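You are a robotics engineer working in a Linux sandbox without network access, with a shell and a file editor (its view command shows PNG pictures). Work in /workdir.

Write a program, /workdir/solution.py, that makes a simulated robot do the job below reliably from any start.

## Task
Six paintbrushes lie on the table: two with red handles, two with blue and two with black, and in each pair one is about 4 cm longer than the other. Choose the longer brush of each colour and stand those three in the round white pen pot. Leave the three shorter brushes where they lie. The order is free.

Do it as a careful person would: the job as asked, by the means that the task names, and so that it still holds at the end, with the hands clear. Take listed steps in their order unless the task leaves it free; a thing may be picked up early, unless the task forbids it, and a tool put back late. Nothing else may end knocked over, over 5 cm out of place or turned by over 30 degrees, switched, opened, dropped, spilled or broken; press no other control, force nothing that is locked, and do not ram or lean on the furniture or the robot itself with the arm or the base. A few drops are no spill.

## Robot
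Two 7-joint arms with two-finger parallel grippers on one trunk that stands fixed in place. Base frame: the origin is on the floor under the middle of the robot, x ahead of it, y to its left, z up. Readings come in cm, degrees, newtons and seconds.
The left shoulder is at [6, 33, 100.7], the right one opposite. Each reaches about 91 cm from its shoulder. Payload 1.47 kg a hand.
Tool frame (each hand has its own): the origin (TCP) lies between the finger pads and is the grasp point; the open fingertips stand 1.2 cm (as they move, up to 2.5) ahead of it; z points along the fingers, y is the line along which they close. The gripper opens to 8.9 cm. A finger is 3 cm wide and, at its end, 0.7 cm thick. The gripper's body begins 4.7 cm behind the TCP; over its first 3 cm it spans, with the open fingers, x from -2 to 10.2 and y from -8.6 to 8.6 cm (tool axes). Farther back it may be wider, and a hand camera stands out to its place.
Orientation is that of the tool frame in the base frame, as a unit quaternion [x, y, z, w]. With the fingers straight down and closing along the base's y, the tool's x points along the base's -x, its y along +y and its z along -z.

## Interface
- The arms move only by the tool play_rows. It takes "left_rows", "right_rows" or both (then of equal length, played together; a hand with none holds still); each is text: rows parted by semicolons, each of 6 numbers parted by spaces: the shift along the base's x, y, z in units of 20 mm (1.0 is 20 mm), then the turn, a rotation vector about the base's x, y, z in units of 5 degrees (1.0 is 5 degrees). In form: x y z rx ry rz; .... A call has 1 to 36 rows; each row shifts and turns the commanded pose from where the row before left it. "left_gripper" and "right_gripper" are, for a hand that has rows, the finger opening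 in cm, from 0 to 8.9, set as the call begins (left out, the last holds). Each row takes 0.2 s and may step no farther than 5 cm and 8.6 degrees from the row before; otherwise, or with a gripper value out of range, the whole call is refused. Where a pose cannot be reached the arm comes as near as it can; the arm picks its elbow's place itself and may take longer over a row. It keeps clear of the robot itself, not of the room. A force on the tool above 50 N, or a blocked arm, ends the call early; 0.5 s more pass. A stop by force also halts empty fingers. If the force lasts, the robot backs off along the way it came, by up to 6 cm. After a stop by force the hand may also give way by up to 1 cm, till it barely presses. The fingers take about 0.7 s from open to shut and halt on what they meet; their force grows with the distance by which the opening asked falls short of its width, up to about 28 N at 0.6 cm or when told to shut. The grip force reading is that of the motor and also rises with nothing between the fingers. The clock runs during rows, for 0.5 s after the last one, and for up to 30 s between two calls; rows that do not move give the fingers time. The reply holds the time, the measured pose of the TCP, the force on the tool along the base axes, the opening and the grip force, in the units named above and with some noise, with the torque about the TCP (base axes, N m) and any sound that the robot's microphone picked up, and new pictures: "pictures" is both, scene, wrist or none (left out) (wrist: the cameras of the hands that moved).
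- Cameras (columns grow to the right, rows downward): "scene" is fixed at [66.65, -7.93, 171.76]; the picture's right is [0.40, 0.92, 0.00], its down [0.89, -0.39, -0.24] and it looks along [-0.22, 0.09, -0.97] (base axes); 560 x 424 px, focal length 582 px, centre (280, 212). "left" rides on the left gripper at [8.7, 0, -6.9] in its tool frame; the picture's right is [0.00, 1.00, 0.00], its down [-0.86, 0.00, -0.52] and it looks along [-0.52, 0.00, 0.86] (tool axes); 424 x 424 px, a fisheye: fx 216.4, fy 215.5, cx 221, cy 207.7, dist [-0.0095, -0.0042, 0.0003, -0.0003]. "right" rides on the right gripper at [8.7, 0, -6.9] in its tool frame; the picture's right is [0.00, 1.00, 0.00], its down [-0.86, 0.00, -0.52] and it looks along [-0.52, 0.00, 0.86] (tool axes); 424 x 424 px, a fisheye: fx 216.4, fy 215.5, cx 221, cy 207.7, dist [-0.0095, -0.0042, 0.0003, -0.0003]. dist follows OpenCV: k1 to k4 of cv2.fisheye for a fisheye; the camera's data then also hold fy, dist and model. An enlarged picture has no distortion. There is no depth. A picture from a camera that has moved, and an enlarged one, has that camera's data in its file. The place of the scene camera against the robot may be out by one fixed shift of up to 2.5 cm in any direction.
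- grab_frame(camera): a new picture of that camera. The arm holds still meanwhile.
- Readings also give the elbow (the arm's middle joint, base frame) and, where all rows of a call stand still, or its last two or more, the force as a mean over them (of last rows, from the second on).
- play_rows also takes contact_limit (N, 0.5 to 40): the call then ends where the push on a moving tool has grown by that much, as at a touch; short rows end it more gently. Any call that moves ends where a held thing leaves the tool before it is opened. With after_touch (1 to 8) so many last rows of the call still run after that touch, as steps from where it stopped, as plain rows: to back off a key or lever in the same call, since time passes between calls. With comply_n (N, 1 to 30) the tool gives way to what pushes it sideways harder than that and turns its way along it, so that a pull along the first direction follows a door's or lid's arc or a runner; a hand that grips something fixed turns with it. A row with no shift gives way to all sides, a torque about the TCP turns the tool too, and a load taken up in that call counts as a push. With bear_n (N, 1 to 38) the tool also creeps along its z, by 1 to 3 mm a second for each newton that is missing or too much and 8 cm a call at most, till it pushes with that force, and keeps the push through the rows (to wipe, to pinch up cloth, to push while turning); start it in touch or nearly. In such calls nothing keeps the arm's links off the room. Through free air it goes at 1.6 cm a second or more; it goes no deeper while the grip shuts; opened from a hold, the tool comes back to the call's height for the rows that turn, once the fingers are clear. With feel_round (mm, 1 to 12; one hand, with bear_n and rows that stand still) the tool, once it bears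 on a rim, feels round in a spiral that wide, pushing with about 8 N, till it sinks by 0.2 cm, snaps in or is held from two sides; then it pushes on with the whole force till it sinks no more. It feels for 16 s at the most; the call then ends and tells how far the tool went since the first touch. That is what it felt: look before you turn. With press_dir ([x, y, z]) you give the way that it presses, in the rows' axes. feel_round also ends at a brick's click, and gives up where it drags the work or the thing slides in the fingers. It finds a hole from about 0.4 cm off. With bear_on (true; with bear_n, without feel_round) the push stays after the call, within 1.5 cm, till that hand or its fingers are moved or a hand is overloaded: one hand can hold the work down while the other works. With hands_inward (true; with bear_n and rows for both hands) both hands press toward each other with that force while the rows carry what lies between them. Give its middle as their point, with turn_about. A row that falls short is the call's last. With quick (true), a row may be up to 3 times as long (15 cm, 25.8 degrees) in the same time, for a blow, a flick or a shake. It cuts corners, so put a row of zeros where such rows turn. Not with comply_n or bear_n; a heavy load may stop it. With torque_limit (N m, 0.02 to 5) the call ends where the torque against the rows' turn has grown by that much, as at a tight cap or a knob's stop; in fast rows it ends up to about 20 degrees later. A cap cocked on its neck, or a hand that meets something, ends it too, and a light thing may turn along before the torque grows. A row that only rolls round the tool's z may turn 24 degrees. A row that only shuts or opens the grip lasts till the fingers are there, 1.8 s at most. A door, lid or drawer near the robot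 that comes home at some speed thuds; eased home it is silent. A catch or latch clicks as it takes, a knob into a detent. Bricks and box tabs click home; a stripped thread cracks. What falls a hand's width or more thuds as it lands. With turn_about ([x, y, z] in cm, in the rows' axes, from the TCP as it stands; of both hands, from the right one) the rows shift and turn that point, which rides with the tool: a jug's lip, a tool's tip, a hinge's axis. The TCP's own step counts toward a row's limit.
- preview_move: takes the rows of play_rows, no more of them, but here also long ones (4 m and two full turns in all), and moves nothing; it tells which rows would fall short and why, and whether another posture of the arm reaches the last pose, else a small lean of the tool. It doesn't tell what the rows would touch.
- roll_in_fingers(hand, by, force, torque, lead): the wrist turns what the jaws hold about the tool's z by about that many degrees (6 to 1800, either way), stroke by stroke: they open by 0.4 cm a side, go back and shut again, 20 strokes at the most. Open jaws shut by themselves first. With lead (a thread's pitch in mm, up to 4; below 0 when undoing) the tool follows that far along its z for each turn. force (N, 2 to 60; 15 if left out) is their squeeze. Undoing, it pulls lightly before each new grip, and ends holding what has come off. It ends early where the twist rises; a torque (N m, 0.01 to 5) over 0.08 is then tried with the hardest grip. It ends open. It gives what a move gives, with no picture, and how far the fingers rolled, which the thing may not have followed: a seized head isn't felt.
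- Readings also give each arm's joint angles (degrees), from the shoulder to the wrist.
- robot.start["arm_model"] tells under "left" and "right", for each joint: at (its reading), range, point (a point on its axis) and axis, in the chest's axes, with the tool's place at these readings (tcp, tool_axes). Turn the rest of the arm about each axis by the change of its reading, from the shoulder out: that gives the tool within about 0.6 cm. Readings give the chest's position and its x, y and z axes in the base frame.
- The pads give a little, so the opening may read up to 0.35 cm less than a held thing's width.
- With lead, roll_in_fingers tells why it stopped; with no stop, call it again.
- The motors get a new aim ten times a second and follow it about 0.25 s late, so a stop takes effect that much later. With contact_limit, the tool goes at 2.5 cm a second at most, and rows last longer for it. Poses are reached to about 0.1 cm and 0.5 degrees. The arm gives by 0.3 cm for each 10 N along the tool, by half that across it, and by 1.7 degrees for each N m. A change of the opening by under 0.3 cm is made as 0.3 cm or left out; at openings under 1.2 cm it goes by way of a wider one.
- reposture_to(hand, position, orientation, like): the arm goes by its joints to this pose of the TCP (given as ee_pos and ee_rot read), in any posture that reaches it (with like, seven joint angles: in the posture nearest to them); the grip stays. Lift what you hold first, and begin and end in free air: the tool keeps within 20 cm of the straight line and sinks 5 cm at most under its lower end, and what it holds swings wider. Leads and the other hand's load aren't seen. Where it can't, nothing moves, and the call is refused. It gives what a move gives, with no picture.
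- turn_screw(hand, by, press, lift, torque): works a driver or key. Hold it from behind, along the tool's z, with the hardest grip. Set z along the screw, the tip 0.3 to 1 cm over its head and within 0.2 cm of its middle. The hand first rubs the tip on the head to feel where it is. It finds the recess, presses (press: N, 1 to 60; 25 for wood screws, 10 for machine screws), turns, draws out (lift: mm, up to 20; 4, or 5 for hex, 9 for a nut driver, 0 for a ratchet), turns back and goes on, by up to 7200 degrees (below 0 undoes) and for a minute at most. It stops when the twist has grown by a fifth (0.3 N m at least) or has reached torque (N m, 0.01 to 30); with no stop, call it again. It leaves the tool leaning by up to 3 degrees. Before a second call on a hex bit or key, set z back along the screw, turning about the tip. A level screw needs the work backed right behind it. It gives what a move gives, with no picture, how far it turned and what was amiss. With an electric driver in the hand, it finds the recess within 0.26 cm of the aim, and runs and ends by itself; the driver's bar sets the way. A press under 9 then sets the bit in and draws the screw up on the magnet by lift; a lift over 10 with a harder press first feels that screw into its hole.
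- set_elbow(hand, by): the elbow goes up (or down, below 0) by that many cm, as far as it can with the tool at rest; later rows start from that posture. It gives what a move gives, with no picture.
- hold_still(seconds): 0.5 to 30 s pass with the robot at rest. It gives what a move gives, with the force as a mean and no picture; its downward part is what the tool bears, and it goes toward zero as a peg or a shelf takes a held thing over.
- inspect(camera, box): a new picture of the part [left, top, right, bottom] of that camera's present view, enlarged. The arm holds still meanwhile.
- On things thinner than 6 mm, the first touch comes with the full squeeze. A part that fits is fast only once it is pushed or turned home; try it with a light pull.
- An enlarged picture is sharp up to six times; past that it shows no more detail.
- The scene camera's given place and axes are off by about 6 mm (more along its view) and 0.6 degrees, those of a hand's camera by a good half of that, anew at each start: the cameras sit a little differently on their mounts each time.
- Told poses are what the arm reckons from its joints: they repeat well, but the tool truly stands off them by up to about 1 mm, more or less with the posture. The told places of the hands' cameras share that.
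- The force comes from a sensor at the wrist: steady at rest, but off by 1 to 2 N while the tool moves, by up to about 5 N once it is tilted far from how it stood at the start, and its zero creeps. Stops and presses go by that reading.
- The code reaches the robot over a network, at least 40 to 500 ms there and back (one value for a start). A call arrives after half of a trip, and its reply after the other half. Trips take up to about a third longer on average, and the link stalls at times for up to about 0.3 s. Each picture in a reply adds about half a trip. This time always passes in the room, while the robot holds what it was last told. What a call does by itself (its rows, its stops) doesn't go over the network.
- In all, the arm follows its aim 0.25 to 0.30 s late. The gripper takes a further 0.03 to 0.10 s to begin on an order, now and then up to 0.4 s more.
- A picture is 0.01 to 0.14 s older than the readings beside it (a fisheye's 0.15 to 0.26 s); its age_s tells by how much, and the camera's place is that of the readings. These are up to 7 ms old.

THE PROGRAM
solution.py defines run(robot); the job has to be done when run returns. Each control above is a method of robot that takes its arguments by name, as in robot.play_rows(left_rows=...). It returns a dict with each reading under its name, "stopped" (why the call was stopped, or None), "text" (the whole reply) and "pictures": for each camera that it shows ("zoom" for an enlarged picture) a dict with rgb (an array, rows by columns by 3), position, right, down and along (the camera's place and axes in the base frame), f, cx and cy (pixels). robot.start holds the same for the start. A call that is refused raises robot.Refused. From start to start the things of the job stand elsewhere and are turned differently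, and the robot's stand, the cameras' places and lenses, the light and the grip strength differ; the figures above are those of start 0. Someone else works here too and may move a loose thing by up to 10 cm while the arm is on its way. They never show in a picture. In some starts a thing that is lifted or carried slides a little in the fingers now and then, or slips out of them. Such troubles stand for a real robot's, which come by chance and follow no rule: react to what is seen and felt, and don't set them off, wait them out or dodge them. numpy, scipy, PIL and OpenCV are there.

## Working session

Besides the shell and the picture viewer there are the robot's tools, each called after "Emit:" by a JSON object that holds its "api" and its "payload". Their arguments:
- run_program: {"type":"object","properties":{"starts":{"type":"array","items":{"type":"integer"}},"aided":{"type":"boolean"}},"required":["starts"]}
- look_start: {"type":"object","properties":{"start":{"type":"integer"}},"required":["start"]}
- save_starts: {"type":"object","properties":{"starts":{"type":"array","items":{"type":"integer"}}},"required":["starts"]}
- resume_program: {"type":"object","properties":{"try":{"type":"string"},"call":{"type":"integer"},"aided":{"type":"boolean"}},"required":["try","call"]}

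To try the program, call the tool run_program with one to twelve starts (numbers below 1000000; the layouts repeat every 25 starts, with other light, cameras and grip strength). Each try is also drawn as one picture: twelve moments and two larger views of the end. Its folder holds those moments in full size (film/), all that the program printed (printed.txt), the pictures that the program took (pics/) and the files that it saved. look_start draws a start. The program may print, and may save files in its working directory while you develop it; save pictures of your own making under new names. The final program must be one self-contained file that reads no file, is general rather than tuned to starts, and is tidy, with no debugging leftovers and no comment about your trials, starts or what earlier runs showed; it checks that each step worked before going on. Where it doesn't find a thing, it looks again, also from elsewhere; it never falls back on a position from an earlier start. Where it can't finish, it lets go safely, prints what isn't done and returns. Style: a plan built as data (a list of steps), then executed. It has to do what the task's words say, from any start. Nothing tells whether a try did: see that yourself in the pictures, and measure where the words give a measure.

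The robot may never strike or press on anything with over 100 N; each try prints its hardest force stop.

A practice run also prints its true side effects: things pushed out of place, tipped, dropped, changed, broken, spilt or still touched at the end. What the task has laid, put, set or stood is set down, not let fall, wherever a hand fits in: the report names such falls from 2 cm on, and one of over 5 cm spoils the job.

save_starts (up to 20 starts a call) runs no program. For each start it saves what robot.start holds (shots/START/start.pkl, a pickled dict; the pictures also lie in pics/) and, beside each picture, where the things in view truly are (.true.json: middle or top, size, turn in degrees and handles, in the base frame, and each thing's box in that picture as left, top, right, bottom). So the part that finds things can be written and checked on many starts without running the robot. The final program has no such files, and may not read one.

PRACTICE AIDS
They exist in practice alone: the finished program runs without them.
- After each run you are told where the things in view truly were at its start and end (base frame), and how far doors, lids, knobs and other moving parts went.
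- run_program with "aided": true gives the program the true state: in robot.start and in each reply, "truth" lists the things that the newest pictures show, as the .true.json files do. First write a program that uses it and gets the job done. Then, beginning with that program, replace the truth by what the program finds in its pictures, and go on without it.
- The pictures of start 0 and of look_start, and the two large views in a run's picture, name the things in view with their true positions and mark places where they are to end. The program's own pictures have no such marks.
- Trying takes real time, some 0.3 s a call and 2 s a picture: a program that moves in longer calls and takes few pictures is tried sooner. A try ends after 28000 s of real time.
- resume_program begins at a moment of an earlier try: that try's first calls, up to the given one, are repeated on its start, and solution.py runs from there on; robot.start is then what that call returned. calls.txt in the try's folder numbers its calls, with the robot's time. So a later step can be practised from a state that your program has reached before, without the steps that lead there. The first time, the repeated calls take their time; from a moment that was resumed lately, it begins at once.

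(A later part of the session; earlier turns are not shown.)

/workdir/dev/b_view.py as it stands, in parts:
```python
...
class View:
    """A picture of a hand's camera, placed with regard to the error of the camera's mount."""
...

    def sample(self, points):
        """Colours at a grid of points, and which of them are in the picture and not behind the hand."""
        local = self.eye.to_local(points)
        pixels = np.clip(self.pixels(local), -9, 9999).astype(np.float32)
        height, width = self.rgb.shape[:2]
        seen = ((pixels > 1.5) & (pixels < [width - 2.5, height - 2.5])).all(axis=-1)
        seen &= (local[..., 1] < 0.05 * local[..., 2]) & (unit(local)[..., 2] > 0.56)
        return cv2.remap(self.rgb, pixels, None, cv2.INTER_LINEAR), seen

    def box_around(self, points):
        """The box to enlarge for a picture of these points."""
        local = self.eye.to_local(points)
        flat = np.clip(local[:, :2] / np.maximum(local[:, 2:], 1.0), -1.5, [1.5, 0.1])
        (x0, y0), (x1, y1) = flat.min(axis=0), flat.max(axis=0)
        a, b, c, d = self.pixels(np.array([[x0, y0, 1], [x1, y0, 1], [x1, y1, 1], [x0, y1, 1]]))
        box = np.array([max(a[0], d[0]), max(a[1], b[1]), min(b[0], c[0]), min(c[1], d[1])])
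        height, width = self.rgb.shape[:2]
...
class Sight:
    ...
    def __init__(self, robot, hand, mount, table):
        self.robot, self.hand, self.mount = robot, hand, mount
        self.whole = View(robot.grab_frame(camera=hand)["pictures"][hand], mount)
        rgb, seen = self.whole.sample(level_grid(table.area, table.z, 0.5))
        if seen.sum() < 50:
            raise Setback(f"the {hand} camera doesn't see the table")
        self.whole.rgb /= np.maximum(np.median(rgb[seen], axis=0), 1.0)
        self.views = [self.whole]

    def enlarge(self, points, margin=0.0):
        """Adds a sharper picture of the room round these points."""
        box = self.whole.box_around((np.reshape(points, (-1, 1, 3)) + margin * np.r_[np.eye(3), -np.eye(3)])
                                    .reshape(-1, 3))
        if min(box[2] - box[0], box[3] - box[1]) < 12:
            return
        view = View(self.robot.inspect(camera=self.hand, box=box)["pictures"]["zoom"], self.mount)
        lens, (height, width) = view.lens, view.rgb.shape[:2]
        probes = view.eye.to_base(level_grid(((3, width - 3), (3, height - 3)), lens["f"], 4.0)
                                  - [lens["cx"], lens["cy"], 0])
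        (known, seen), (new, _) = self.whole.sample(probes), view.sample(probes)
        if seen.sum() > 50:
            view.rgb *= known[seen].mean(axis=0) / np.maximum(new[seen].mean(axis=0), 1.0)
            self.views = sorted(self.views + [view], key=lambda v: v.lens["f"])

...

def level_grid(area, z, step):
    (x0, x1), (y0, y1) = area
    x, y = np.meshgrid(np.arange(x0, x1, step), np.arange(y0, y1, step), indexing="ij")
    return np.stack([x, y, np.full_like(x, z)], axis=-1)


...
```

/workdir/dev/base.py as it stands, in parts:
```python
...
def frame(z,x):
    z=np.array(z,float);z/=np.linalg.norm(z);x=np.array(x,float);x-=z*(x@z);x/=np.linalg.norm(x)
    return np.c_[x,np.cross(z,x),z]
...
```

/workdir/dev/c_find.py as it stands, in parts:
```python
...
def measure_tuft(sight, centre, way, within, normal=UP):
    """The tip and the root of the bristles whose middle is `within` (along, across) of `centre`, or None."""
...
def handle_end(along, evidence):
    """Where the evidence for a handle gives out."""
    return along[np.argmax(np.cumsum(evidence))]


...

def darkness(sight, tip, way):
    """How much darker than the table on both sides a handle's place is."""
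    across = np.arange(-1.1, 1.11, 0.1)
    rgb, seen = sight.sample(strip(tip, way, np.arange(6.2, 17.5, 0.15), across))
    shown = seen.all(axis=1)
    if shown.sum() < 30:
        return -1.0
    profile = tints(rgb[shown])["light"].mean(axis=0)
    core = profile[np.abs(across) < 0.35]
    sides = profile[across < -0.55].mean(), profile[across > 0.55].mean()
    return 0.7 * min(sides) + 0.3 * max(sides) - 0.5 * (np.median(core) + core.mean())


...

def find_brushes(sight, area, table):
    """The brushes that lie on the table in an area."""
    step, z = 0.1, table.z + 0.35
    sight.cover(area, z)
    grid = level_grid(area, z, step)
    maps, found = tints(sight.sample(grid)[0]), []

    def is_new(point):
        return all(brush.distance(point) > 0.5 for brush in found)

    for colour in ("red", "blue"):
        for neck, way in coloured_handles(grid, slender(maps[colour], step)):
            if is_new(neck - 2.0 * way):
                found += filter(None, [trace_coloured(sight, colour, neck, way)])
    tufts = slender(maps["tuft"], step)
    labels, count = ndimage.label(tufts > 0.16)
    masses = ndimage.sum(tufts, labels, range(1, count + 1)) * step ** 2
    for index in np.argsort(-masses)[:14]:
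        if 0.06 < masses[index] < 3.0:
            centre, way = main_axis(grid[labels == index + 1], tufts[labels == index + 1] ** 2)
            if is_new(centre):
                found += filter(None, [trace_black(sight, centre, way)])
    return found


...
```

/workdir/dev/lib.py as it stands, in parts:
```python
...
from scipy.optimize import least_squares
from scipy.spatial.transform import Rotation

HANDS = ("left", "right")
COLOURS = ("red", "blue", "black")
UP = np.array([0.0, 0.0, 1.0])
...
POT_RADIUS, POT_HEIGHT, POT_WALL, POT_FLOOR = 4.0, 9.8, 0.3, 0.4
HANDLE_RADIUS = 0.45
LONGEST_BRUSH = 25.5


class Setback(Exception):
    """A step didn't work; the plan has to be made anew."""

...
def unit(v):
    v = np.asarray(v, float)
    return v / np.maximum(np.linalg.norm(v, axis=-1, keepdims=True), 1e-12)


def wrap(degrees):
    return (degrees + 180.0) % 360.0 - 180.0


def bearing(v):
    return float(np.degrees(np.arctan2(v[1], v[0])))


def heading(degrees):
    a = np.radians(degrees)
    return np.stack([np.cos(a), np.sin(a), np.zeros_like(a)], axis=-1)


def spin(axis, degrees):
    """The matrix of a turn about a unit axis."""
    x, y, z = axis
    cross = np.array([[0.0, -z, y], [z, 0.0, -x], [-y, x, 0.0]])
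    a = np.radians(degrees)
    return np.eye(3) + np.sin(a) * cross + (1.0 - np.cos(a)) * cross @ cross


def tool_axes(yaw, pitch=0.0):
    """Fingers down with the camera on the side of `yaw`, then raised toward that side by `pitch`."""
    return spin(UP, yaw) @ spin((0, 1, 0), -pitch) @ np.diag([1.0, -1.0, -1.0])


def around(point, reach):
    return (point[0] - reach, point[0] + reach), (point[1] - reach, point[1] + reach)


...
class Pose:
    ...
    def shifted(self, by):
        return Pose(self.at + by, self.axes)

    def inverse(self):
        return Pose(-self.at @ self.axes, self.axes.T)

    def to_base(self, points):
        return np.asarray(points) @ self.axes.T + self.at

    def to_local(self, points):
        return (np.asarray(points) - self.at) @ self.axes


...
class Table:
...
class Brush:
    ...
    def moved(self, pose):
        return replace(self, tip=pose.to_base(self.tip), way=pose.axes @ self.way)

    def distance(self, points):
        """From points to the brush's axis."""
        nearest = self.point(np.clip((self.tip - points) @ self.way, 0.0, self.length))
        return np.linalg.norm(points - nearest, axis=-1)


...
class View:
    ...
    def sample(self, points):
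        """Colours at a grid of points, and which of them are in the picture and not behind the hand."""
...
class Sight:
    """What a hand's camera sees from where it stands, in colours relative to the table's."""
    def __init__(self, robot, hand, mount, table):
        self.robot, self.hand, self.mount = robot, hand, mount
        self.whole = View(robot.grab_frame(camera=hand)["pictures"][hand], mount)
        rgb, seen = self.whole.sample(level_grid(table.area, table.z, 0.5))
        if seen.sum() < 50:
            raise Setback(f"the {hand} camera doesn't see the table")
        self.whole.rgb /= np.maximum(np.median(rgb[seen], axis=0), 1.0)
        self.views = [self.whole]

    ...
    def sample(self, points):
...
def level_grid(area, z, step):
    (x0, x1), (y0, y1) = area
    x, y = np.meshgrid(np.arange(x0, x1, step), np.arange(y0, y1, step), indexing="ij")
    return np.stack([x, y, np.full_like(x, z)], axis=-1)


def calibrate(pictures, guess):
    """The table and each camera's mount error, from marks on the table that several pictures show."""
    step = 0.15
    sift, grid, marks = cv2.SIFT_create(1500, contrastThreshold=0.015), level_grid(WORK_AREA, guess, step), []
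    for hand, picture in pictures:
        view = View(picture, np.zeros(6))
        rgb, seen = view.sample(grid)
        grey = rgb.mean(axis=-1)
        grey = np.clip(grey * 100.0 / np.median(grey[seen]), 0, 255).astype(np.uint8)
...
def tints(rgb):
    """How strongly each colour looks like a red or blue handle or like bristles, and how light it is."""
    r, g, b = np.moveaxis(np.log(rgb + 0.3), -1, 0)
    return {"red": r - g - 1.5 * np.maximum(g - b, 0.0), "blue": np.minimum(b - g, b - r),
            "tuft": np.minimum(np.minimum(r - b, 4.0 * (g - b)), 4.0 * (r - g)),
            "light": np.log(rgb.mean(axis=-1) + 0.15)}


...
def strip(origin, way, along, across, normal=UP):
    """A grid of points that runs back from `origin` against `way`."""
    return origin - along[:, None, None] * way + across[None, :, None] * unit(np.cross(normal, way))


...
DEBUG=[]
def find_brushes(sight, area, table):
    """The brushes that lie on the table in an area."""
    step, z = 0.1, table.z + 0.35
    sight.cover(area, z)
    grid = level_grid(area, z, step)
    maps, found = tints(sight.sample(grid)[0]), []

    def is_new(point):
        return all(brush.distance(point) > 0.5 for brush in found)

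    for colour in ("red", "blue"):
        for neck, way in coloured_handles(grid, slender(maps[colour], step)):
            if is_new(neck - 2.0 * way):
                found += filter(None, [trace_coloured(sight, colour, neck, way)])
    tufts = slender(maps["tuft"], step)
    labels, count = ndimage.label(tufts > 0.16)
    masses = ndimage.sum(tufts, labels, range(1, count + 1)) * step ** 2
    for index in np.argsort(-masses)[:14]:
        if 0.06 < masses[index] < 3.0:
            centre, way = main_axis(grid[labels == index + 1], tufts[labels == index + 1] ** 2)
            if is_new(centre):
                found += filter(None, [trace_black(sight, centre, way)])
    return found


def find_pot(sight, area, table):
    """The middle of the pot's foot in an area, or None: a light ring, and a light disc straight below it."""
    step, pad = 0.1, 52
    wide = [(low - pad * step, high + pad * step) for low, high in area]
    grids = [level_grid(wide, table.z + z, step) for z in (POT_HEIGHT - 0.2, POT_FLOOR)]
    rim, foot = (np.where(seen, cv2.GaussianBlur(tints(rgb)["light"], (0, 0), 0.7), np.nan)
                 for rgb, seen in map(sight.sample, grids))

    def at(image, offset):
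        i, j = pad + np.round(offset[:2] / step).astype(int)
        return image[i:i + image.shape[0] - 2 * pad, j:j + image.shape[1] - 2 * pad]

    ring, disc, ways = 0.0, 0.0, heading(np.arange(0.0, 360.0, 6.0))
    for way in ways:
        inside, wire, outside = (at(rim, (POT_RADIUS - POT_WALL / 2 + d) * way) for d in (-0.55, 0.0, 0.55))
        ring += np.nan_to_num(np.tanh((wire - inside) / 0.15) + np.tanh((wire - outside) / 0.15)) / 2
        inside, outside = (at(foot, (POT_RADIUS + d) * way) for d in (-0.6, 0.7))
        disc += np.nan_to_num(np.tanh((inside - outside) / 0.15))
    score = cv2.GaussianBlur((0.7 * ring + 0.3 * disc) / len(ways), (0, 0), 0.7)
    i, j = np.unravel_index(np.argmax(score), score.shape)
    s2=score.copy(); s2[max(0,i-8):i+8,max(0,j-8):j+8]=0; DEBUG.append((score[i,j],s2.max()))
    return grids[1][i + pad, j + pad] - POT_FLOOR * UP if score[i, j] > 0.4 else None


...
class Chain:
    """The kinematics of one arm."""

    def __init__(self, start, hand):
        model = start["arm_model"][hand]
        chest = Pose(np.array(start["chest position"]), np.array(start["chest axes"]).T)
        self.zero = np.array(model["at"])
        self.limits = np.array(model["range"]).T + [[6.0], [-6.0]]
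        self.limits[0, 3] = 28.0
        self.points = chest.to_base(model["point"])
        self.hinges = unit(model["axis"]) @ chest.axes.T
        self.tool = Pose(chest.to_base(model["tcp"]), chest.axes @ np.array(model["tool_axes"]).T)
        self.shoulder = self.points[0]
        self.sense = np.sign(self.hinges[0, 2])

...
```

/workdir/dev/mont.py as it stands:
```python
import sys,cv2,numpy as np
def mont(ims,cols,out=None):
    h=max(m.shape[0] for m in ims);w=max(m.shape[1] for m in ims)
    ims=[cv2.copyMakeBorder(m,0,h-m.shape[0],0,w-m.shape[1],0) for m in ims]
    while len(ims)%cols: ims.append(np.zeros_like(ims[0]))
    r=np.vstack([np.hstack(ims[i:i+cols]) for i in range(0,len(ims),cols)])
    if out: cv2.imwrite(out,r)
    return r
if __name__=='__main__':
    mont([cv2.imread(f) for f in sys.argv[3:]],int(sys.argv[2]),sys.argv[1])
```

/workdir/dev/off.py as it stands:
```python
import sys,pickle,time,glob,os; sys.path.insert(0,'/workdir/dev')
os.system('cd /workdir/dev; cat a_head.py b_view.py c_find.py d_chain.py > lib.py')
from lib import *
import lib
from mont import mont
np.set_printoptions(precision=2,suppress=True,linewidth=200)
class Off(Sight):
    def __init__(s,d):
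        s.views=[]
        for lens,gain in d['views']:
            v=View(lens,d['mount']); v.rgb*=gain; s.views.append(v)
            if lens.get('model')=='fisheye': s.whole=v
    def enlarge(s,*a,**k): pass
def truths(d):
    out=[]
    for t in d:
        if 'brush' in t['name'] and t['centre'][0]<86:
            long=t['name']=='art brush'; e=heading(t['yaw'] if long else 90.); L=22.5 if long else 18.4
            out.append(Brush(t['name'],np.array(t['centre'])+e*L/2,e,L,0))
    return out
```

```bash
cd /workdir; cat > dev/t_find.py <<'EOF'
import sys; sys.path.insert(0,'/workdir/dev')
from off import *
for f in sorted(glob.glob('/workdir/runs/006_*/data.pkl')):
    d=pickle.load(open(f,'rb')); table=Table(*d['table']); T=truths(d['truth']); s=f.split('start')[1].split('/')[0]
    r=[t for t in T if t.colour=='red paintbrush'][0]
    T+=[replace(r,tip=r.tip+[7,0,0]),replace(r,tip=r.tip-[7,0,0])]
    pot=np.array([t['centre'] for t in d['truth'] if t['name']=='pen pot'][0])
    for h in HANDS:
        S=Off(d[h][0]); area=d[h][1]; o=[]
        for b in find_brushes(S,area,table):
            t=min(T,key=lambda t:np.linalg.norm(t.tip-b.tip)); e=b.tip-t.tip
            if np.linalg.norm(e)>1.5: o.append(f'FALSE({b.colour} {b.tip[0]:.0f},{b.tip[1]:.0f} L{b.length:.1f} t{b.tuft:.1f})')
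            else: o.append(f'{b.colour[:3]}{"L" if t.length>20 else "s"} {e[0]:+.1f},{e[1]:+.1f} a{wrap(bearing(b.way)-bearing(t.way)):+.0f} L{b.length-t.length:+.1f}')
        print(s,h[0],' | '.join(o))
    o=[]
    for S,area in ((Off(d['right'][0]),d['right'][1]),(Off(d['wleft']),around(pot,11)),(Off(d['wright']),around(pot,11))):
        p=find_pot(S,area,table); o.append(f'{None if p is None else (p-pot)[:2]} {np.array(lib.DEBUG[-1])}')
    print('     z%.2f'%table.z,'pot',*o)
EOF
python3 dev/t_find.py
```

```text
10 l redL +0.0,-0.2 a-1 L-0.1 | reds -0.0,-0.1 a-0 L-0.0 | bluL -0.1,-0.3 a-0 L+0.2 | blus -0.0,-0.1 a+0 L-0.1 | blaL -0.1,-0.4 a+2 L-2.2 | blas +0.1,-0.0 a-2 L-0.2 | FALSE(black 74,39 L17.0 t1.4)
10 r bluL -0.2,+0.0 a-0 L-0.2 | blaL -0.2,+0.0 a+2 L-2.9 | FALSE(black 46,-4 L15.8 t1.7)
     z76.14 pot [0. 0.] [0.63 0.29] [ 0.1 -0.1] [0.66 0.26] [ 0.1 -0.1] [0.75 0.26]
12 l redL +0.1,-0.1 a-0 L-0.2 | reds -0.0,-0.0 a-0 L+0.0 | bluL -0.1,-0.3 a-0 L+0.3 | blus -0.0,-0.1 a+0 L-0.1 | blaL +0.0,-0.5 a+1 L-1.1 | blas +0.1,+0.1 a-2 L-0.2
12 r redL +0.0,+0.3 a-1 L+0.3 | bluL -0.1,+0.1 a-0 L-0.2 | blaL -0.2,-0.1 a+1 L-1.8
     z76.10 pot [ 0.  -0.3] [0.79 0.28] [0.2 0.2] [0.8  0.38] [0. 0.] [0.66 0.25]
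14 l redL -0.1,-0.1 a+0 L+0.1 | reds -0.0,+0.2 a-0 L+0.1 | bluL -0.2,-0.1 a-0 L+0.2 | blus -0.1,+0.2 a-0 L+0.1 | blaL -0.1,-0.1 a+1 L+0.0 | blas +0.1,+0.4 a-2 L+0.2
14 r redL +0.0,+0.1 a+1 L-10.0 | bluL -0.1,+0.2 a+0 L-0.2 | blaL -0.1,+0.2 a-2 L-0.8
     z76.19 pot [0.  0.1] [0.72 0.27] [ 0.1 -0.2] [0.73 0.25] [ 0.  -0.1] [0.77 0.3 ]
26 l redL +0.3,+0.2 a-1 L+0.3 | reds +0.1,+0.2 a-0 L+0.2 | bluL -0.0,-0.0 a-0 L+0.0 | blus +0.1,+0.1 a-0 L+0.1 | blaL -0.0,-0.1 a-0 L+0.0 | blas +0.2,+0.3 a-2 L+0.3 | FALSE(black 80,46 L15.5 t1.5)
26 r blaL +0.0,+0.3 a-0 L-0.1
     z76.19 pot [0.1 0.1] [0.79 0.27] [ 0.1 -0.3] [0.79 0.44] [0.1 0. ] [0.85 0.3 ]
27 l redL +0.0,-0.1 a+0 L+0.2 | reds -0.0,+0.2 a-0 L+0.1 | bluL +0.1,-0.2 a+1 L+0.3 | blus -0.1,+0.1 a+0 L-0.0 | blaL +0.0,-0.1 a-1 L-0.5 | blas +0.1,+0.4 a-2 L+0.1
27 r bluL +0.1,+0.2 a+0 L-0.1 | FALSE(black 77,13 L14.0 t3.1) | blaL +0.0,+0.4 a-2 L-2.6
     z76.10 pot [0.1 0. ] [0.78 0.31] [ 0.3 -0.1] [0.81 0.3 ] [0.2 0.1] [0.78 0.25]
29 l redL +0.2,-0.1 a+0 L+0.2 | reds -0.0,+0.0 a+0 L+0.0 | bluL -0.0,-0.2 a-0 L+0.2 | blus -0.0,-0.0 a+0 L-0.1 | blaL +0.0,-0.1 a-2 L-3.3 | blas +0.1,+0.1 a-2 L-1.6 | FALSE(black 46,9 L14.0 t1.6)
29 r redL +0.2,+0.3 a+1 L-0.1 | bluL -0.0,+0.2 a-0 L-0.5 | blaL +0.0,+0.3 a-1 L-6.2 | FALSE(black 47,-4 L14.0 t1.5)
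     z76.29 pot [0.1 0. ] [0.8  0.28] [0.1 0.2] [0.81 0.3 ] [0.1 0.1] [0.77 0.28]
30 l redL +0.0,-0.1 a+1 L-0.0 | reds +0.0,+0.2 a-0 L+0.1 | bluL +0.0,-0.1 a+0 L+0.2 | blus -0.0,+0.1 a+0 L-0.0 | blaL -0.1,+0.0 a+1 L-0.1 | blas +0.2,+0.3 a-1 L-0.0 | FALSE(black 80,40 L14.0 t1.4)
30 r redL +0.0,+0.2 a-0 L-0.0 | bluL +0.0,+0.3 a-0 L-0.1 | blaL -0.1,+0.5 a-0 L+0.3
     z76.16 pot [0.2 0.1] [0.76 0.27] [0.2 0.1] [0.83 0.44] [0.1 0.2] [0.83 0.29]
31 l redL -0.0,+0.1 a-0 L-0.2 | reds -0.1,-0.1 a+0 L-0.1 | bluL -0.1,-0.0 a+0 L+0.1 | blus -0.1,-0.0 a+0 L-0.1 | blaL +0.1,+0.0 a+3 L-7.2 | blas -0.0,+0.1 a-2 L-0.2 | FALSE(black 79,46 L17.2 t1.4)
31 r redL -0.0,+0.5 a-0 L+0.5 | bluL -0.1,+0.2 a+0 L-0.2 | blaL -0.0,+0.3 a+2 L-1.5
     z76.27 pot [0.1 0.1] [0.79 0.26] [0.2 0.6] [0.8  0.24] [0.  0.2] [0.81 0.23]
34 l reds -0.1,-0.0 a+0 L+0.0 | bluL -0.2,-0.0 a+0 L-0.0 | blus -0.1,+0.0 a+0 L+0.1 | blaL +0.0,-0.3 a+1 L-0.1 | blas +0.0,+0.2 a-2 L+0.1
34 r bluL -0.2,+0.4 a+0 L+0.7 | blaL -0.1,+0.0 a-1 L-0.1
     z76.01 pot [ 0.1 -0.1] [0.73 0.28] [ 0.3 -0.2] [0.77 0.31] [0.1 0.1] [0.71 0.26]
36 l redL -0.1,-0.1 a+0 L+0.0 | reds +0.1,+0.0 a-0 L+0.1 | bluL +0.1,-0.3 a+1 L+0.1 | blus +0.0,-0.0 a+0 L+0.0 | blaL -0.0,-0.4 a+2 L-7.3 | blas +0.2,+0.1 a-2 L+0.2 | FALSE(black 47,23 L16.8 t1.6) | FALSE(black 66,-18 L19.2 t2.1)
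36 r redL -0.2,+0.5 a+1 L+0.8 | bluL -0.7,+0.5 a+0 L+0.3 | bluL +0.1,+0.3 a-0 L-8.2 | blaL -0.0,+0.0 a+1 L-1.6 | FALSE(black 47,-4 L15.7 t1.5)
     z76.02 pot [ 0.2 -0.1] [0.67 0.28] [ 0.3 -0.4] [0.75 0.31] [0.2 0.2] [0.66 0.31]
39 l redL -0.1,-0.2 a+0 L-0.0 | reds -0.0,-0.2 a-0 L-0.0 | bluL -0.1,-0.3 a-0 L+0.2 | blus -0.0,-0.1 a-0 L+0.0 | blaL -0.1,-0.3 a+2 L+0.0 | blas +0.1,+0.0 a-2 L+0.0
39 r redL +0.0,+0.1 a+0 L-9.5 | bluL -0.1,+0.1 a+0 L-0.2 | blaL -0.2,+0.1 a-2 L-0.1
     z76.18 pot [-0.1 -0.1] [0.74 0.28] [ 0.1 -0.1] [0.78 0.26] [0.  0.1] [0.76 0.3 ]
8 l redL +0.1,-0.6 a-1 L+0.3 | reds +0.3,+0.0 a-0 L+0.2 | bluL +0.3,-0.2 a-1 L+0.1 | blus +0.3,-0.0 a-0 L+0.1 | blaL +0.1,-0.2 a-2 L-6.3 | blas +0.5,+0.2 a-2 L+0.3
8 r redL +0.1,+0.1 a+0 L-6.7 | blaL +0.1,+0.2 a-2 L-3.1
     z76.21 pot [ 0.3 -0.1] [0.62 0.3 ] [ 0.5 -1. ] [0.55 0.32] [0.1 0. ] [0.65 0.23]
```

```bash
cd /workdir; cat > /tmp/t.py <<'EOF'
import sys; sys.path.insert(0,'/workdir/dev')
from off import *
ims=[]
for s,h in ((10,'left'),(10,'right'),(29,'left'),(29,'right'),(31,'left'),(36,'left'),(8,'left'),(8,'right'),(14,'right'),(39,'left'),(30,'left')):
    d=pickle.load(open(f'/workdir/runs/006_start{s}/data.pkl','rb')); table=Table(*d['table']); T=truths(d['truth'])
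    S=Off(d[h][0]); area=d[h][1]
    for b in find_brushes(S,area,table):
        t=min(T,key=lambda t:np.linalg.norm(t.tip-b.tip))
        if b.colour=='black' and t.length>20 and np.linalg.norm(t.tip-b.tip)<1.5:
            rgb,_=S.sample(strip(b.tip,t.way,np.arange(0,25.5,.05),np.arange(-1.5,1.51,.05)))
            L=tints(rgb)['light']; g=np.abs(ndimage.gaussian_filter(L,(2,1),order=(1,0))); g=np.log(ndimage.gaussian_filter(g,(8,.5))+0.002)
            ims.append(np.clip(rgb[...,::-1]*120,0,255).astype(np.uint8).transpose(1,0,2))
            ims.append(cv2.applyColorMap(np.clip((g+6.2)*80,0,255).astype(np.uint8).T,cv2.COLORMAP_VIRIDIS))
mont(ims,2,'/tmp/m5.png')
EOF
python3 /tmp/t.py
```

```text
(no output)
```

View /tmp/m5.png

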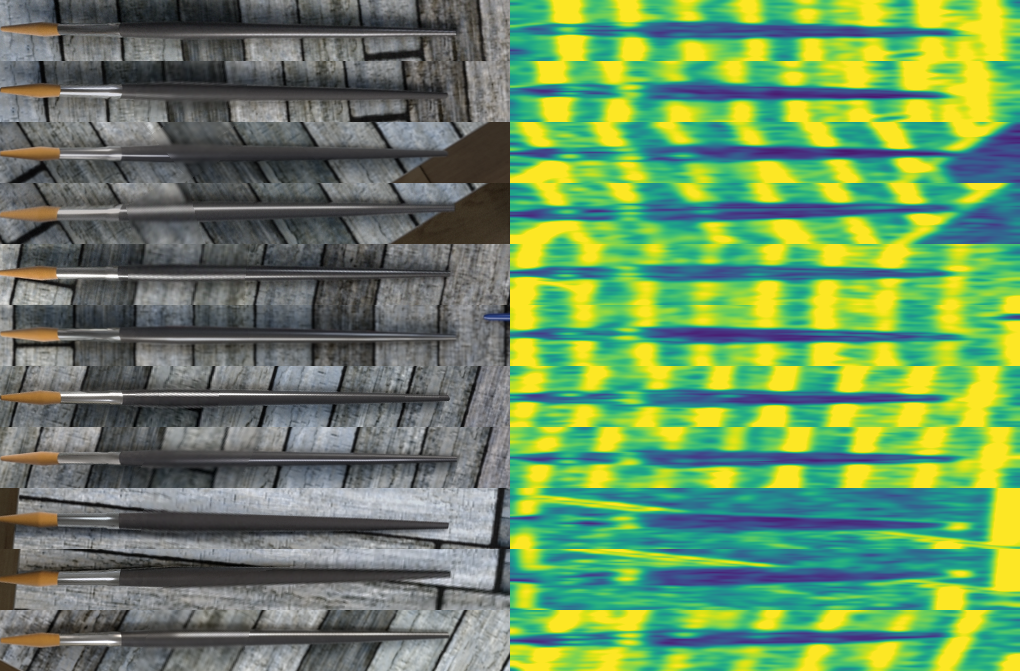

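```bash
cd /workdir; python3 - <<'EOF'
s=open('dev/c_find.py').read()
a=s.index('def darkness'); b=s.index('def find_brushes')
s=s[:a]+'''def roughness(sight, tip, way, along, across):
    """How much a strip's lightness changes lengthwise: much on the table's grain, little on a handle."""
    rgb, seen = sight.sample(strip(tip, way, along, across))
    slope = np.abs(ndimage.gaussian_filter(tints(rgb)["light"], (1.6, 0.7), order=(1, 0)))
    rough = np.log(ndimage.gaussian_filter(slope, (3.0, 0.5)) + 0.003)
    return rough * ndimage.minimum_filter1d(seen.all(axis=1), 15)[:, None]


def smoother_core(rough, across, width):
    """Along a strip, by how much its middle is smoother than both its sides."""
    core = rough[:, np.abs(across) < width].mean(axis=1)
    sides = [ndimage.uniform_filter1d(rough[:, side * across > 0.6].mean(axis=1), 30) for side in (-1, 1)]
    return (np.minimum(*sides) - core) * (core != 0.0)


def trace_black(sight, centre, way):
    """The brush with a black handle behind the bristles at `centre`, or None."""
    sight.enlarge([centre], 4.0)
    tuft = measure_tuft(sight, centre, way, (0.8, 0.5))
    if tuft is None:
        return None
    size, middle = np.linalg.norm(tuft[0] - tuft[1]), np.mean(tuft, axis=0)
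    along, across = np.arange(6.0, LONGEST_BRUSH, 0.05), np.arange(-1.2, 1.21, 0.05)
    stout = along < 17.5
    doubt = 3.0 + 12.0 / size ** 2
    ways = heading(bearing(tuft[0] - tuft[1]) + np.add.outer([0, 180], np.arange(-doubt, doubt, 0.8)).ravel())
    way = max(ways, key=lambda w: smoother_core(roughness(sight, middle + size / 2 * w, w, along[stout], across),
                                                across, 0.27).mean())
    tip = middle + size / 2 * way
    rgb, _ = sight.sample(strip(tip, way, along[stout], across[22:27]))
    if np.ptp(np.log(np.median(rgb, axis=(0, 1)) + 0.3)) > 0.13:
        return None
    for ends in ((6.0, 16.0), (15.0, LONGEST_BRUSH)):
        sight.enlarge(tip - np.outer(ends, way), 1.3)
    side = np.cross(UP, way)
    lines = [(tip + a * side, unit(way + (a - b) / 18.0 * side))
             for a, b in product((-0.1, 0.0, 0.1), np.arange(-0.4, 0.41, 0.05))]
    tip, way = max(lines, key=lambda line: np.maximum(smoother_core(roughness(sight, *line, along, across),
                                                                    across, 0.17), 0.0).sum())
    contrast = smoother_core(roughness(sight, tip, way, along, across), across, 0.07)
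    level = np.median(contrast[stout])
    length = handle_end(along, np.clip(contrast / max(level, 0.1) - 0.3, -0.4, 0.4)) + 0.2
    DEBUG.append((tip, level, contrast, length))
    return Brush("black", tip, way, length, size) if level > 0.4 and length > 14.0 else None
DEBUG=[]

'''+s[b:]
open('dev/c_find.py','w').write(s)
EOF
cat > dev/t_black.py <<'EOF'
import sys; sys.path.insert(0,'/workdir/dev')
from off import *
for f in sorted(glob.glob('/workdir/runs/006_*/data.pkl')):
    d=pickle.load(open(f,'rb')); table=Table(*d['table']); T=truths(d['truth']); s=f.split('start')[1].split('/')[0]
    r=[t for t in T if t.colour=='red paintbrush'][0]
    T+=[replace(r,tip=r.tip+[7,0,0]),replace(r,tip=r.tip-[7,0,0])]; o=[]; t0=time.time()
    for h in HANDS:
        S=Off(d[h][0]); area=d[h][1]; lib.DEBUG.clear()
        for b in find_brushes(S,area,table):
            if b.colour!='black': continue
            lev=[x[1] for x in lib.DEBUG if x[0] is b.tip][0]
            t=min(T,key=lambda t:np.linalg.norm(t.tip-b.tip)); e=b.tip-t.tip
            if np.linalg.norm(e)>1.5: o.append(f'{h[0]} FALSE({b.tip[0]:.0f},{b.tip[1]:.0f} L{b.length:.1f} t{b.tuft:.1f} c{lev:.2f})')
            else: o.append(f'{h[0]} {"L" if t.length>20 else "s"} a{wrap(bearing(b.way)-bearing(t.way)):+.1f} L{b.length-t.length:+.1f} c{lev:.2f} t{b.tuft:.1f}')
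    print(s,' | '.join(o),round(time.time()-t0,1))
EOF
python3 dev/t_black.py
```

```text
10 l L a-0.2 L+0.2 c1.55 t2.9 | l s a-0.4 L-0.1 c0.88 t1.6 | r L a-0.7 L-0.3 c1.83 t3.0 23.6
12 l L a-0.5 L+0.3 c1.37 t3.0 | l s a-0.2 L-0.2 c0.87 t1.6 | r L a-0.4 L-0.2 c1.30 t3.0 18.0
14 l L a+0.6 L-2.2 c1.03 t2.8 | l s a-0.4 L-0.0 c1.06 t1.6 | r L a-1.0 L-0.3 c0.85 t2.8 11.8
26 l L a-0.2 L+0.0 c1.87 t2.9 | l s a-0.3 L+0.0 c0.97 t1.7 | r L a-0.4 L-0.6 c2.03 t3.1 16.5
27 l L a+0.3 L-0.4 c1.61 t3.0 | l s a-0.6 L-0.0 c0.72 t1.6 | r L a-0.5 L+0.4 c1.43 t2.9 17.5
29 l L a-0.3 L-0.4 c1.43 t3.0 | l s a-0.3 L-0.2 c0.95 t1.6 | r L a+1.0 L-0.2 c1.33 t2.9 21.1
30 l L a+0.5 L-0.3 c1.48 t3.0 | l s a-0.2 L-0.1 c0.96 t1.6 | r L a+0.1 L+0.3 c1.39 t2.9 13.1
31 l L a-0.4 L-0.0 c1.30 t2.8 | l s a+0.0 L-0.2 c0.75 t1.6 | r L a+0.5 L-0.4 c1.54 t3.1 14.9
34 l L a+1.1 L-0.4 c0.88 t2.8 | l s a-0.2 L-0.1 c0.85 t1.6 | r L a-0.5 L-0.3 c1.16 t2.8 12.7
36 l L a-0.6 L+0.3 c1.88 t2.9 | l s a-0.4 L-0.1 c1.10 t1.6 | r L a-0.4 L-0.3 c1.88 t3.1 24.0
39 l L a+0.7 L-2.4 c0.99 t2.8 | l s a-0.3 L-0.2 c1.00 t1.6 | r L a-0.9 L+2.0 c0.65 t2.9 10.8
8 l L a-0.0 L-0.3 c1.40 t3.0 | l s a-0.7 L+0.1 c1.05 t1.6 | r L a-0.0 L+0.3 c1.34 t2.9 15.4
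```

```bash
cd /workdir; python3 - <<'EOF'
s=open('dev/b_view.py').read()
a=s.index('    def sample(self, points):\n        rgb, seen = np.ones'); b=s.index('def level_grid')
s=s[:a]+'''    def sample(self, points):
        """As View.sample, each point from the sharpest picture that shows it."""
        rgb, seen = self.whole.sample(points)
        x, y, z = np.moveaxis(self.whole.eye.to_local(points), -1, 0).astype(np.float32)
        x, y = x / np.maximum(z, 0.01), y / np.maximum(z, 0.01)
        for view in self.parts:
            f, cx, cy = (np.float32(view.lens[name]) for name in ("f", "cx", "cy"))
            u, v = x * f + cx - 0.5, y * f + cy - 0.5
            shown = (u > 1.5) & (v > 1.5) & (u < view.rgb.shape[1] - 2.5) & (v < view.rgb.shape[0] - 2.5)
            if shown.any():
                np.copyto(rgb, cv2.remap(view.rgb, u, v, cv2.INTER_LINEAR), where=shown[..., None])
        rgb[~seen] = 1.0
        return rgb, seen


'''+s[b:]
s=s.replace('self.views = [self.whole]','self.parts = []').replace('self.views = sorted(self.views +','self.parts = sorted(self.parts +')
open('dev/b_view.py','w').write(s)
s=open('dev/off.py').read()
s=s.replace("s.views=[]","s.parts=[]").replace("; s.views.append(v)","").replace("s.whole=v\n","s.whole=v\n            else: s.parts.append(v)\n")
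open('dev/off.py','w').write(s)
s=open('dev/c_find.py').read()
a=s.index('    contrast = smoother_core(roughness(sight, tip, way, along, across), across, 0.07)'); b=s.index('    DEBUG.append((tip')
s=s[:a]+'''    rough = roughness(sight, tip, way, along, across)
    contrast = smoother_core(rough, across, 0.07)
    level = np.median(contrast[stout])
    light = ndimage.gaussian_filter1d(tints(sight.sample(strip(tip, way, along, across))[0])["light"], 2.0, axis=0)
    core = np.abs(across) < 0.12
    shade = np.median(light[:, np.abs(across) > 0.4], axis=1) - light[:, core].mean(axis=1)
    broken = rough[:, core].min(axis=1) - np.median(rough[stout][:, core])
    evidence = (np.clip(contrast / max(level, 0.1) - 0.3, -0.4, 0.4) + np.clip(shade - 0.25, 0.0, 0.4)
                - np.clip(broken - 0.9, 0.0, 1.0))
    length = handle_end(along, evidence) + 0.3
'''+s[b:]
open('dev/c_find.py','w').write(s)
EOF
python3 dev/t_black.py
```

```text
10 l L a-0.2 L+0.2 c1.55 t2.9 | l s a-0.4 L+0.0 c0.89 t1.6 | r L a-1.0 L-0.2 c1.82 t3.0 4.8
12 l L a-0.5 L+0.4 c1.37 t3.0 | l s a-0.2 L-0.1 c0.88 t1.6 | r L a-0.3 L-0.0 c1.30 t3.0 3.7
14 l L a+0.6 L-0.1 c1.03 t2.8 | l s a-0.4 L+0.2 c1.08 t1.6 | r L a-1.0 L-0.2 c0.85 t2.8 2.4
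26 l L a-0.4 L+0.2 c1.76 t2.9 | l s a-0.3 L+0.2 c0.97 t1.7 | r L a-0.4 L-0.4 c2.05 t3.1 3.0
27 l L a+0.3 L-0.3 c1.61 t3.0 | l s a-0.6 L+0.1 c0.71 t1.6 | r L a-0.3 L+0.5 c1.38 t2.9 3.9
29 l L a-0.3 L-0.3 c1.42 t3.0 | l s a-0.1 L-0.0 c0.88 t1.6 | r L a+1.0 L-0.1 c1.33 t2.9 4.1
30 l L a+0.5 L-0.1 c1.48 t3.0 | l s a-0.2 L+0.1 c0.97 t1.6 | r L a+0.1 L+0.4 c1.40 t2.9 3.0
31 l L a-0.4 L+0.0 c1.29 t2.8 | l s a+0.0 L-0.1 c0.76 t1.6 | r L a+0.5 L-0.3 c1.54 t3.1 3.0
34 l L a+1.1 L-0.3 c0.88 t2.8 | l s a-0.1 L+0.0 c0.83 t1.6 | r L a-0.2 L-0.1 c1.15 t2.8 2.9
36 l L a-0.6 L+0.4 c1.87 t2.9 | l s a-0.6 L+0.1 c1.13 t1.6 | r L a-0.4 L-0.1 c1.87 t3.1 3.9
39 l L a+0.7 L-0.2 c0.99 t2.8 | l s a-0.3 L+0.0 c1.00 t1.6 | r L a-0.9 L-0.1 c0.63 t2.9 2.6
8 l L a-0.0 L-0.2 c1.40 t3.0 | l s a-0.7 L+0.3 c1.09 t1.6 | r L a-0.0 L+0.4 c1.34 t2.9 3.1
```

```bash
cd /workdir; python3 - <<'EOF'
s=open('dev/c_find.py').read()
s=s.replace("    DEBUG.append((tip, level, contrast, length))\n","").replace("DEBUG=[]\n","\n")
s=s.replace("    s2=score.copy(); s2[max(0,i-8):i+8,max(0,j-8):j+8]=0; DEBUG.append((score[i,j],s2.max()))\n","")
s=s.replace('''    return found

''','''    return [brush for brush in found if sight.sample(brush.point(np.array([[brush.length + 1.0]])))[1].all()]


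def find_clutter(sight, area, table):
    """Points of an area where something broad, or the floor, shows in place of the table."""
    grid = level_grid(area, table.z, 0.4)
    rgb, _ = sight.sample(grid)
    odd = (np.ptp(np.log(rgb + 0.1), axis=-1) > 0.35) | (rgb.mean(axis=-1) > 1.7)
    return grid[::3, ::3][ndimage.binary_opening(odd, iterations=2)[::3, ::3]]

''').replace('"""The brushes that lie on the table in an area."""','"""The brushes that lie on the table in an area and are seen from end to end."""')
s+='''

def find_standing(sights, pot, brush):
    """The brush as it leans in the pot, or None: the pose whose bristles and handle all pictures confirm."""
    feet = level_grid(around((0, 0), 3.6), POT_FLOOR, 0.4).reshape(-1, 3)
    feet = feet[np.linalg.norm(feet[:, :2], axis=1) < 3.7]
    feet = np.concatenate([feet + lift * UP for lift in (0.0, 1.0, 2.0)])
    rests = np.concatenate([radius * heading(np.arange(0.0, 360.0, 3.0)) for radius in (3.4, 3.1, 2.7, 2.2)])
    ways = unit(rests[:, None] + POT_HEIGHT * UP - feet).reshape(-1, 3)
    tips = pot + np.tile(feet, (len(rests), 1)) + brush.length * ways

    def evidence(sight, kind, from_tip):
        points = tips[:, None] - from_tip[:, None] * ways[:, None]
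        aside = 0.75 * unit(np.cross(ways[:, None], points - sight.whole.eye.at))
        (rgb, seen), *sides = (sight.sample(points + k * aside) for k in (0, -1, 1))
        middle, sides = tints(rgb), [tints(colours) for colours, _ in sides]
        if kind == "black":
            values = (np.mean([side["light"] for side in sides], axis=0) - middle["light"]) / 0.3
            values = np.minimum(values, 2.0 - np.ptp(np.log(rgb + 0.3), axis=-1) / 0.08)
        else:
            values = (middle[kind] - np.maximum(np.min([side[kind] for side in sides], axis=0), 0.0)) / 0.25
        return np.where(seen, np.clip(values, -0.3, 1.0), 0.2).mean(axis=1)

    for sight in sights:
        tufts = (tips - 0.6 * brush.tuft * ways)
        strength = np.concatenate([tints(sight.sample(part[:, None])[0])["tuft"][:, 0]
                                   for part in np.array_split(tufts, len(tufts) // 30000 + 1)])
        tips, ways = tips[strength > 0.15], ways[strength > 0.15]
        if not len(tips):
            return None
    tips, ways = tips[:30000], ways[:30000]
    tuft = np.min([evidence(s, "tuft", brush.tuft * np.linspace(0.15, 0.95, 7)) for s in sights], axis=0)
    handle = np.mean([evidence(s, brush.colour, np.linspace(6.5, brush.length - 0.5, 24)) for s in sights], axis=0)
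    best = np.argmax(tuft + handle)
    print("   standing?", brush.colour, len(tips), round(tuft[best], 2), round(handle[best], 2))  # DEV
    return replace(brush, tip=tips[best], way=ways[best]) if tuft[best] > 0.45 and handle[best] > 0.35 else None
'''
open('dev/c_find.py','w').write(s)
s=open('dev/a_head.py').read()
s=s.replace("LONGEST_BRUSH = 25.5\n",'''LONGEST_BRUSH = 25.5

CAMERA = np.array([8.7, 0.0, -6.9])         # in the tool's frame
FINGERTIP = 2.5                             # ahead of the TCP, with the fingers nearly shut
''').replace("from scipy.spatial.transform","from scipy.spatial.distance import cdist\nfrom scipy.spatial.transform")
open('dev/a_head.py','w').write(s)
EOF
cat > dev/d_chain.py <<'EOF'


# ---------------------------------------------------------------- arms

class Chain:
    """The kinematics of one arm."""

    def __init__(self, start, hand):
        model = start["arm_model"][hand]
        chest = Pose(np.array(start["chest position"]), np.array(start["chest axes"]).T)
        self.zero = np.array(model["at"])
        self.low, self.high = np.array(model["range"]).T + [[8.0], [-8.0]]
        self.low[3] = 36.0  # the elbow stays a little bent
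        self.points = chest.to_base(model["point"])
        self.hinges = unit(model["axis"]) @ chest.axes.T
        self.tool = Pose(chest.to_base(model["tcp"]), chest.axes @ np.array(model["tool_axes"]).T)
        self.shoulder = self.points[0]

    def forward(self, joints):
        """The tool's pose, and a point on each joint's axis and its direction."""
        turn, shift, points, hinges = np.eye(3), np.zeros(3), [], []
        for point, hinge, angle in zip(self.points, self.hinges, joints - self.zero):
            points.append(turn @ point + shift)
            hinges.append(turn @ hinge)
            turn = turn @ spin(hinge, angle)
            shift = points[-1] - turn @ point
        return Pose(turn @ self.tool.at + shift, turn @ self.tool.axes), np.array(points), np.array(hinges)

    def solve(self, goal, near=None):
        """Joint angles for a pose, near given ones or else with the elbow up; None if it is out of reach."""
        joints = np.clip(self.plain_posture(goal) if near is None else near, self.low, self.high)
        for step in range(30):
            pose, points, hinges = self.forward(joints)
            miss = np.r_[(goal.at - pose.at) / 30.0, Rotation.from_matrix(goal.axes @ pose.axes.T).as_rotvec()]
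            easing = near is None and step < 8
            if not easing and np.abs(miss).max() < 1e-3:
                return joints
            ease = -0.3 * easing * np.radians(joints) * [0, 0, 1, 0, 0.3, 0, 0.1]
            jacobian = np.c_[np.cross(hinges, pose.at - points) / 30.0, hinges].T
            for _ in range(2):
                change = ease + jacobian.T @ np.linalg.solve(jacobian @ jacobian.T + 2e-3 * np.eye(6),
                                                             miss - jacobian @ ease)
                jacobian = jacobian * np.where(change > 0, joints < self.high, joints > self.low)
            joints = np.clip(joints + np.degrees(change) / max(1.0, np.abs(change).max() / 0.4), self.low, self.high)
        return None

    def plain_posture(self, goal):
        sense, azimuth = np.sign(self.hinges[0, 2]), bearing(goal.at - self.shoulder)
        pitch = np.arcsin(np.clip(goal.axes[2, 0], -1.0, 1.0))
        yaw = wrap(bearing(goal.axes[:, 1]) + 90.0 - azimuth)
        return np.array([sense * azimuth, 25.0, 0.0, 100.0, 0.0, 55.0 - np.degrees(pitch) * np.cos(np.radians(yaw)),
                         -sense * yaw * np.cos(pitch)])


def hand_balls(opening):
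    """The hand as balls (x, y, z, radius) in the tool's frame."""
    half = opening / 2
    finger = [(x, half + 0.35, z, 0.35) for x in (-1.15, -0.4, 0.4, 1.15) for z in (FINGERTIP - 0.35, 1.4)]
    finger += [(x, half + 0.85, z, 0.85) for x in (-0.65, 0.65) for z in (0.5, -0.8, -2.1)]
    finger += [(0, half + 1.8, -3.5, 1.5), (0, half + 4.6, -5.3, 1.5), (0, 3, -7, 2.4), (0, 3, -10, 2.5),
               (0, 2.2, -13, 3.2)]
    body = [(0, 0, -7, 2.4), (0, 0, -10, 2.6), (0, 0, -17, 4.8), (0, 0, -23, 5.0),
            (9.2, 0, -8, 2.4), (6.5, 0, -11, 1.8), (3.5, 0, -13, 1.8)]
    return np.r_[finger, np.multiply(finger, [1, -1, 1, 1]), body]


def placed(balls, pose):
    return np.c_[pose.to_base(balls[:, :3]), balls[:, 3]]


def balls_at(points, radius):
    return np.c_[points, np.full(len(points), radius)]


def ball_gap(first, second):
    return np.min(cdist(first[:, :3], second[:, :3]) - first[:, 3:] - second[:, 3])


class Arm:
    """One arm: its readings, its moves and the brush that it holds (`held`, in the tool's frame)."""

    def __init__(self, robot, hand):
        self.robot, self.hand, self.chain = robot, hand, Chain(robot.start, hand)
        self.side = np.sign(self.chain.shoulder[1])
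        self.mount, self.held = np.zeros(6), None
        self.read(robot.start)

    def read(self, reply):
        """Takes the readings from a reply; returns why the call was stopped, if it was."""
        self.pose = Pose(np.array(reply[f"{self.hand}_ee_pos"], float),
                         Rotation.from_quat(reply[f"{self.hand}_ee_rot"]).as_matrix())
        self.joints = np.array(reply[f"{self.hand}_joint angles"], float)
        self.gap = reply[f"{self.hand}_finger_gap"]
        if self.held is not None and self.gap < 0.15:
            colour, self.held = self.held.colour, None
            raise Setback(f"the {colour} brush has slipped out of the fingers")
        return reply["stopped"]

    def balls(self, joints=None):
        """The arm, its hand and its load as balls."""
        pose, points, _ = self.chain.forward(self.joints if joints is None else joints)
        parts = [placed(hand_balls(self.gap), pose), balls_at(np.linspace(points[1], points[3], 5), 7.0),
                 balls_at(np.linspace(points[3], points[5], 7), 7.0)]
        if self.held is not None:
            parts.append(balls_at(self.held.moved(pose).points(), HANDLE_RADIUS))
        return np.concatenate(parts)

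    def play(self, rows, **options):
        text = ";".join(" ".join(f"{value:.5f}" for value in row) for row in rows)
        return self.read(self.robot.play_rows(**{f"{self.hand}_rows": text}, **options))

    def set_fingers(self, opening):
        self.play(np.zeros((4, 6)), **{f"{self.hand}_gripper": opening})

    def pause(self, seconds=0.5):
        self.read(self.robot.hold_still(seconds=seconds))

    def slide(self, goal, pace=1.2, **options):
        """Moves straight to a pose, `pace` cm a row; returns why it was stopped, if it was."""
        shift = goal.at - self.pose.at
        turn = Rotation.from_matrix(goal.axes @ self.pose.axes.T).as_rotvec(degrees=True)
        count = int(np.clip(np.ceil(max(np.linalg.norm(shift) / pace, np.linalg.norm(turn) / 4.0)), 1, 36))
        return self.play([np.r_[shift / 2.0, turn / 5.0] / count] * count, **options)

    def swing(self, joints):
        """Moves by the joints, in pieces short enough to stay on the straight way between the postures."""
        count = int(np.abs(joints - self.joints)[:6].max() // 60.0) + 1
        for posture in np.linspace(self.joints, joints, count + 1)[1:]:
            goal = self.chain.forward(posture)[0]
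            stopped = self.read(self.robot.reposture_to(
                hand=self.hand, position=goal.at.tolist(), like=posture.tolist(),
                orientation=Rotation.from_matrix(goal.axes).as_quat().tolist()))
            if stopped or np.linalg.norm(self.pose.at - goal.at) > 1.5:
                self.pause()
                raise Setback(f"the {self.hand} arm didn't arrive ({stopped})")
EOF
cat > dev/e_plan.py <<'EOF'


# ---------------------------------------------------------------- what is known, and the choices made from it

@dataclass
class Scene:
    table: Table = None
    pot: np.ndarray = None                          # the middle of its foot
    clutter: np.ndarray = field(default_factory=lambda: np.zeros((1, 3)))
    wanted: dict = field(default_factory=dict)      # by colour: the longer brushes as first measured
    shorter: dict = field(default_factory=dict)
    lying: dict = field(default_factory=dict)       # those of the longer ones that lie on the table
    standing: dict = field(default_factory=dict)    # and those that stand in the pot

    def is_wanted(self, brush):
        """Whether a brush is more like the longer one of its colour than like the shorter one."""
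        def unlike(other):
            return min(abs(brush.length - other.length) / 4.0, 0.8) + abs(brush.tuft - other.tuft)
        partner = self.shorter.get(brush.colour)
        return brush.colour in self.wanted and unlike(self.wanted[brush.colour]) < (unlike(partner) if partner else 0.9)

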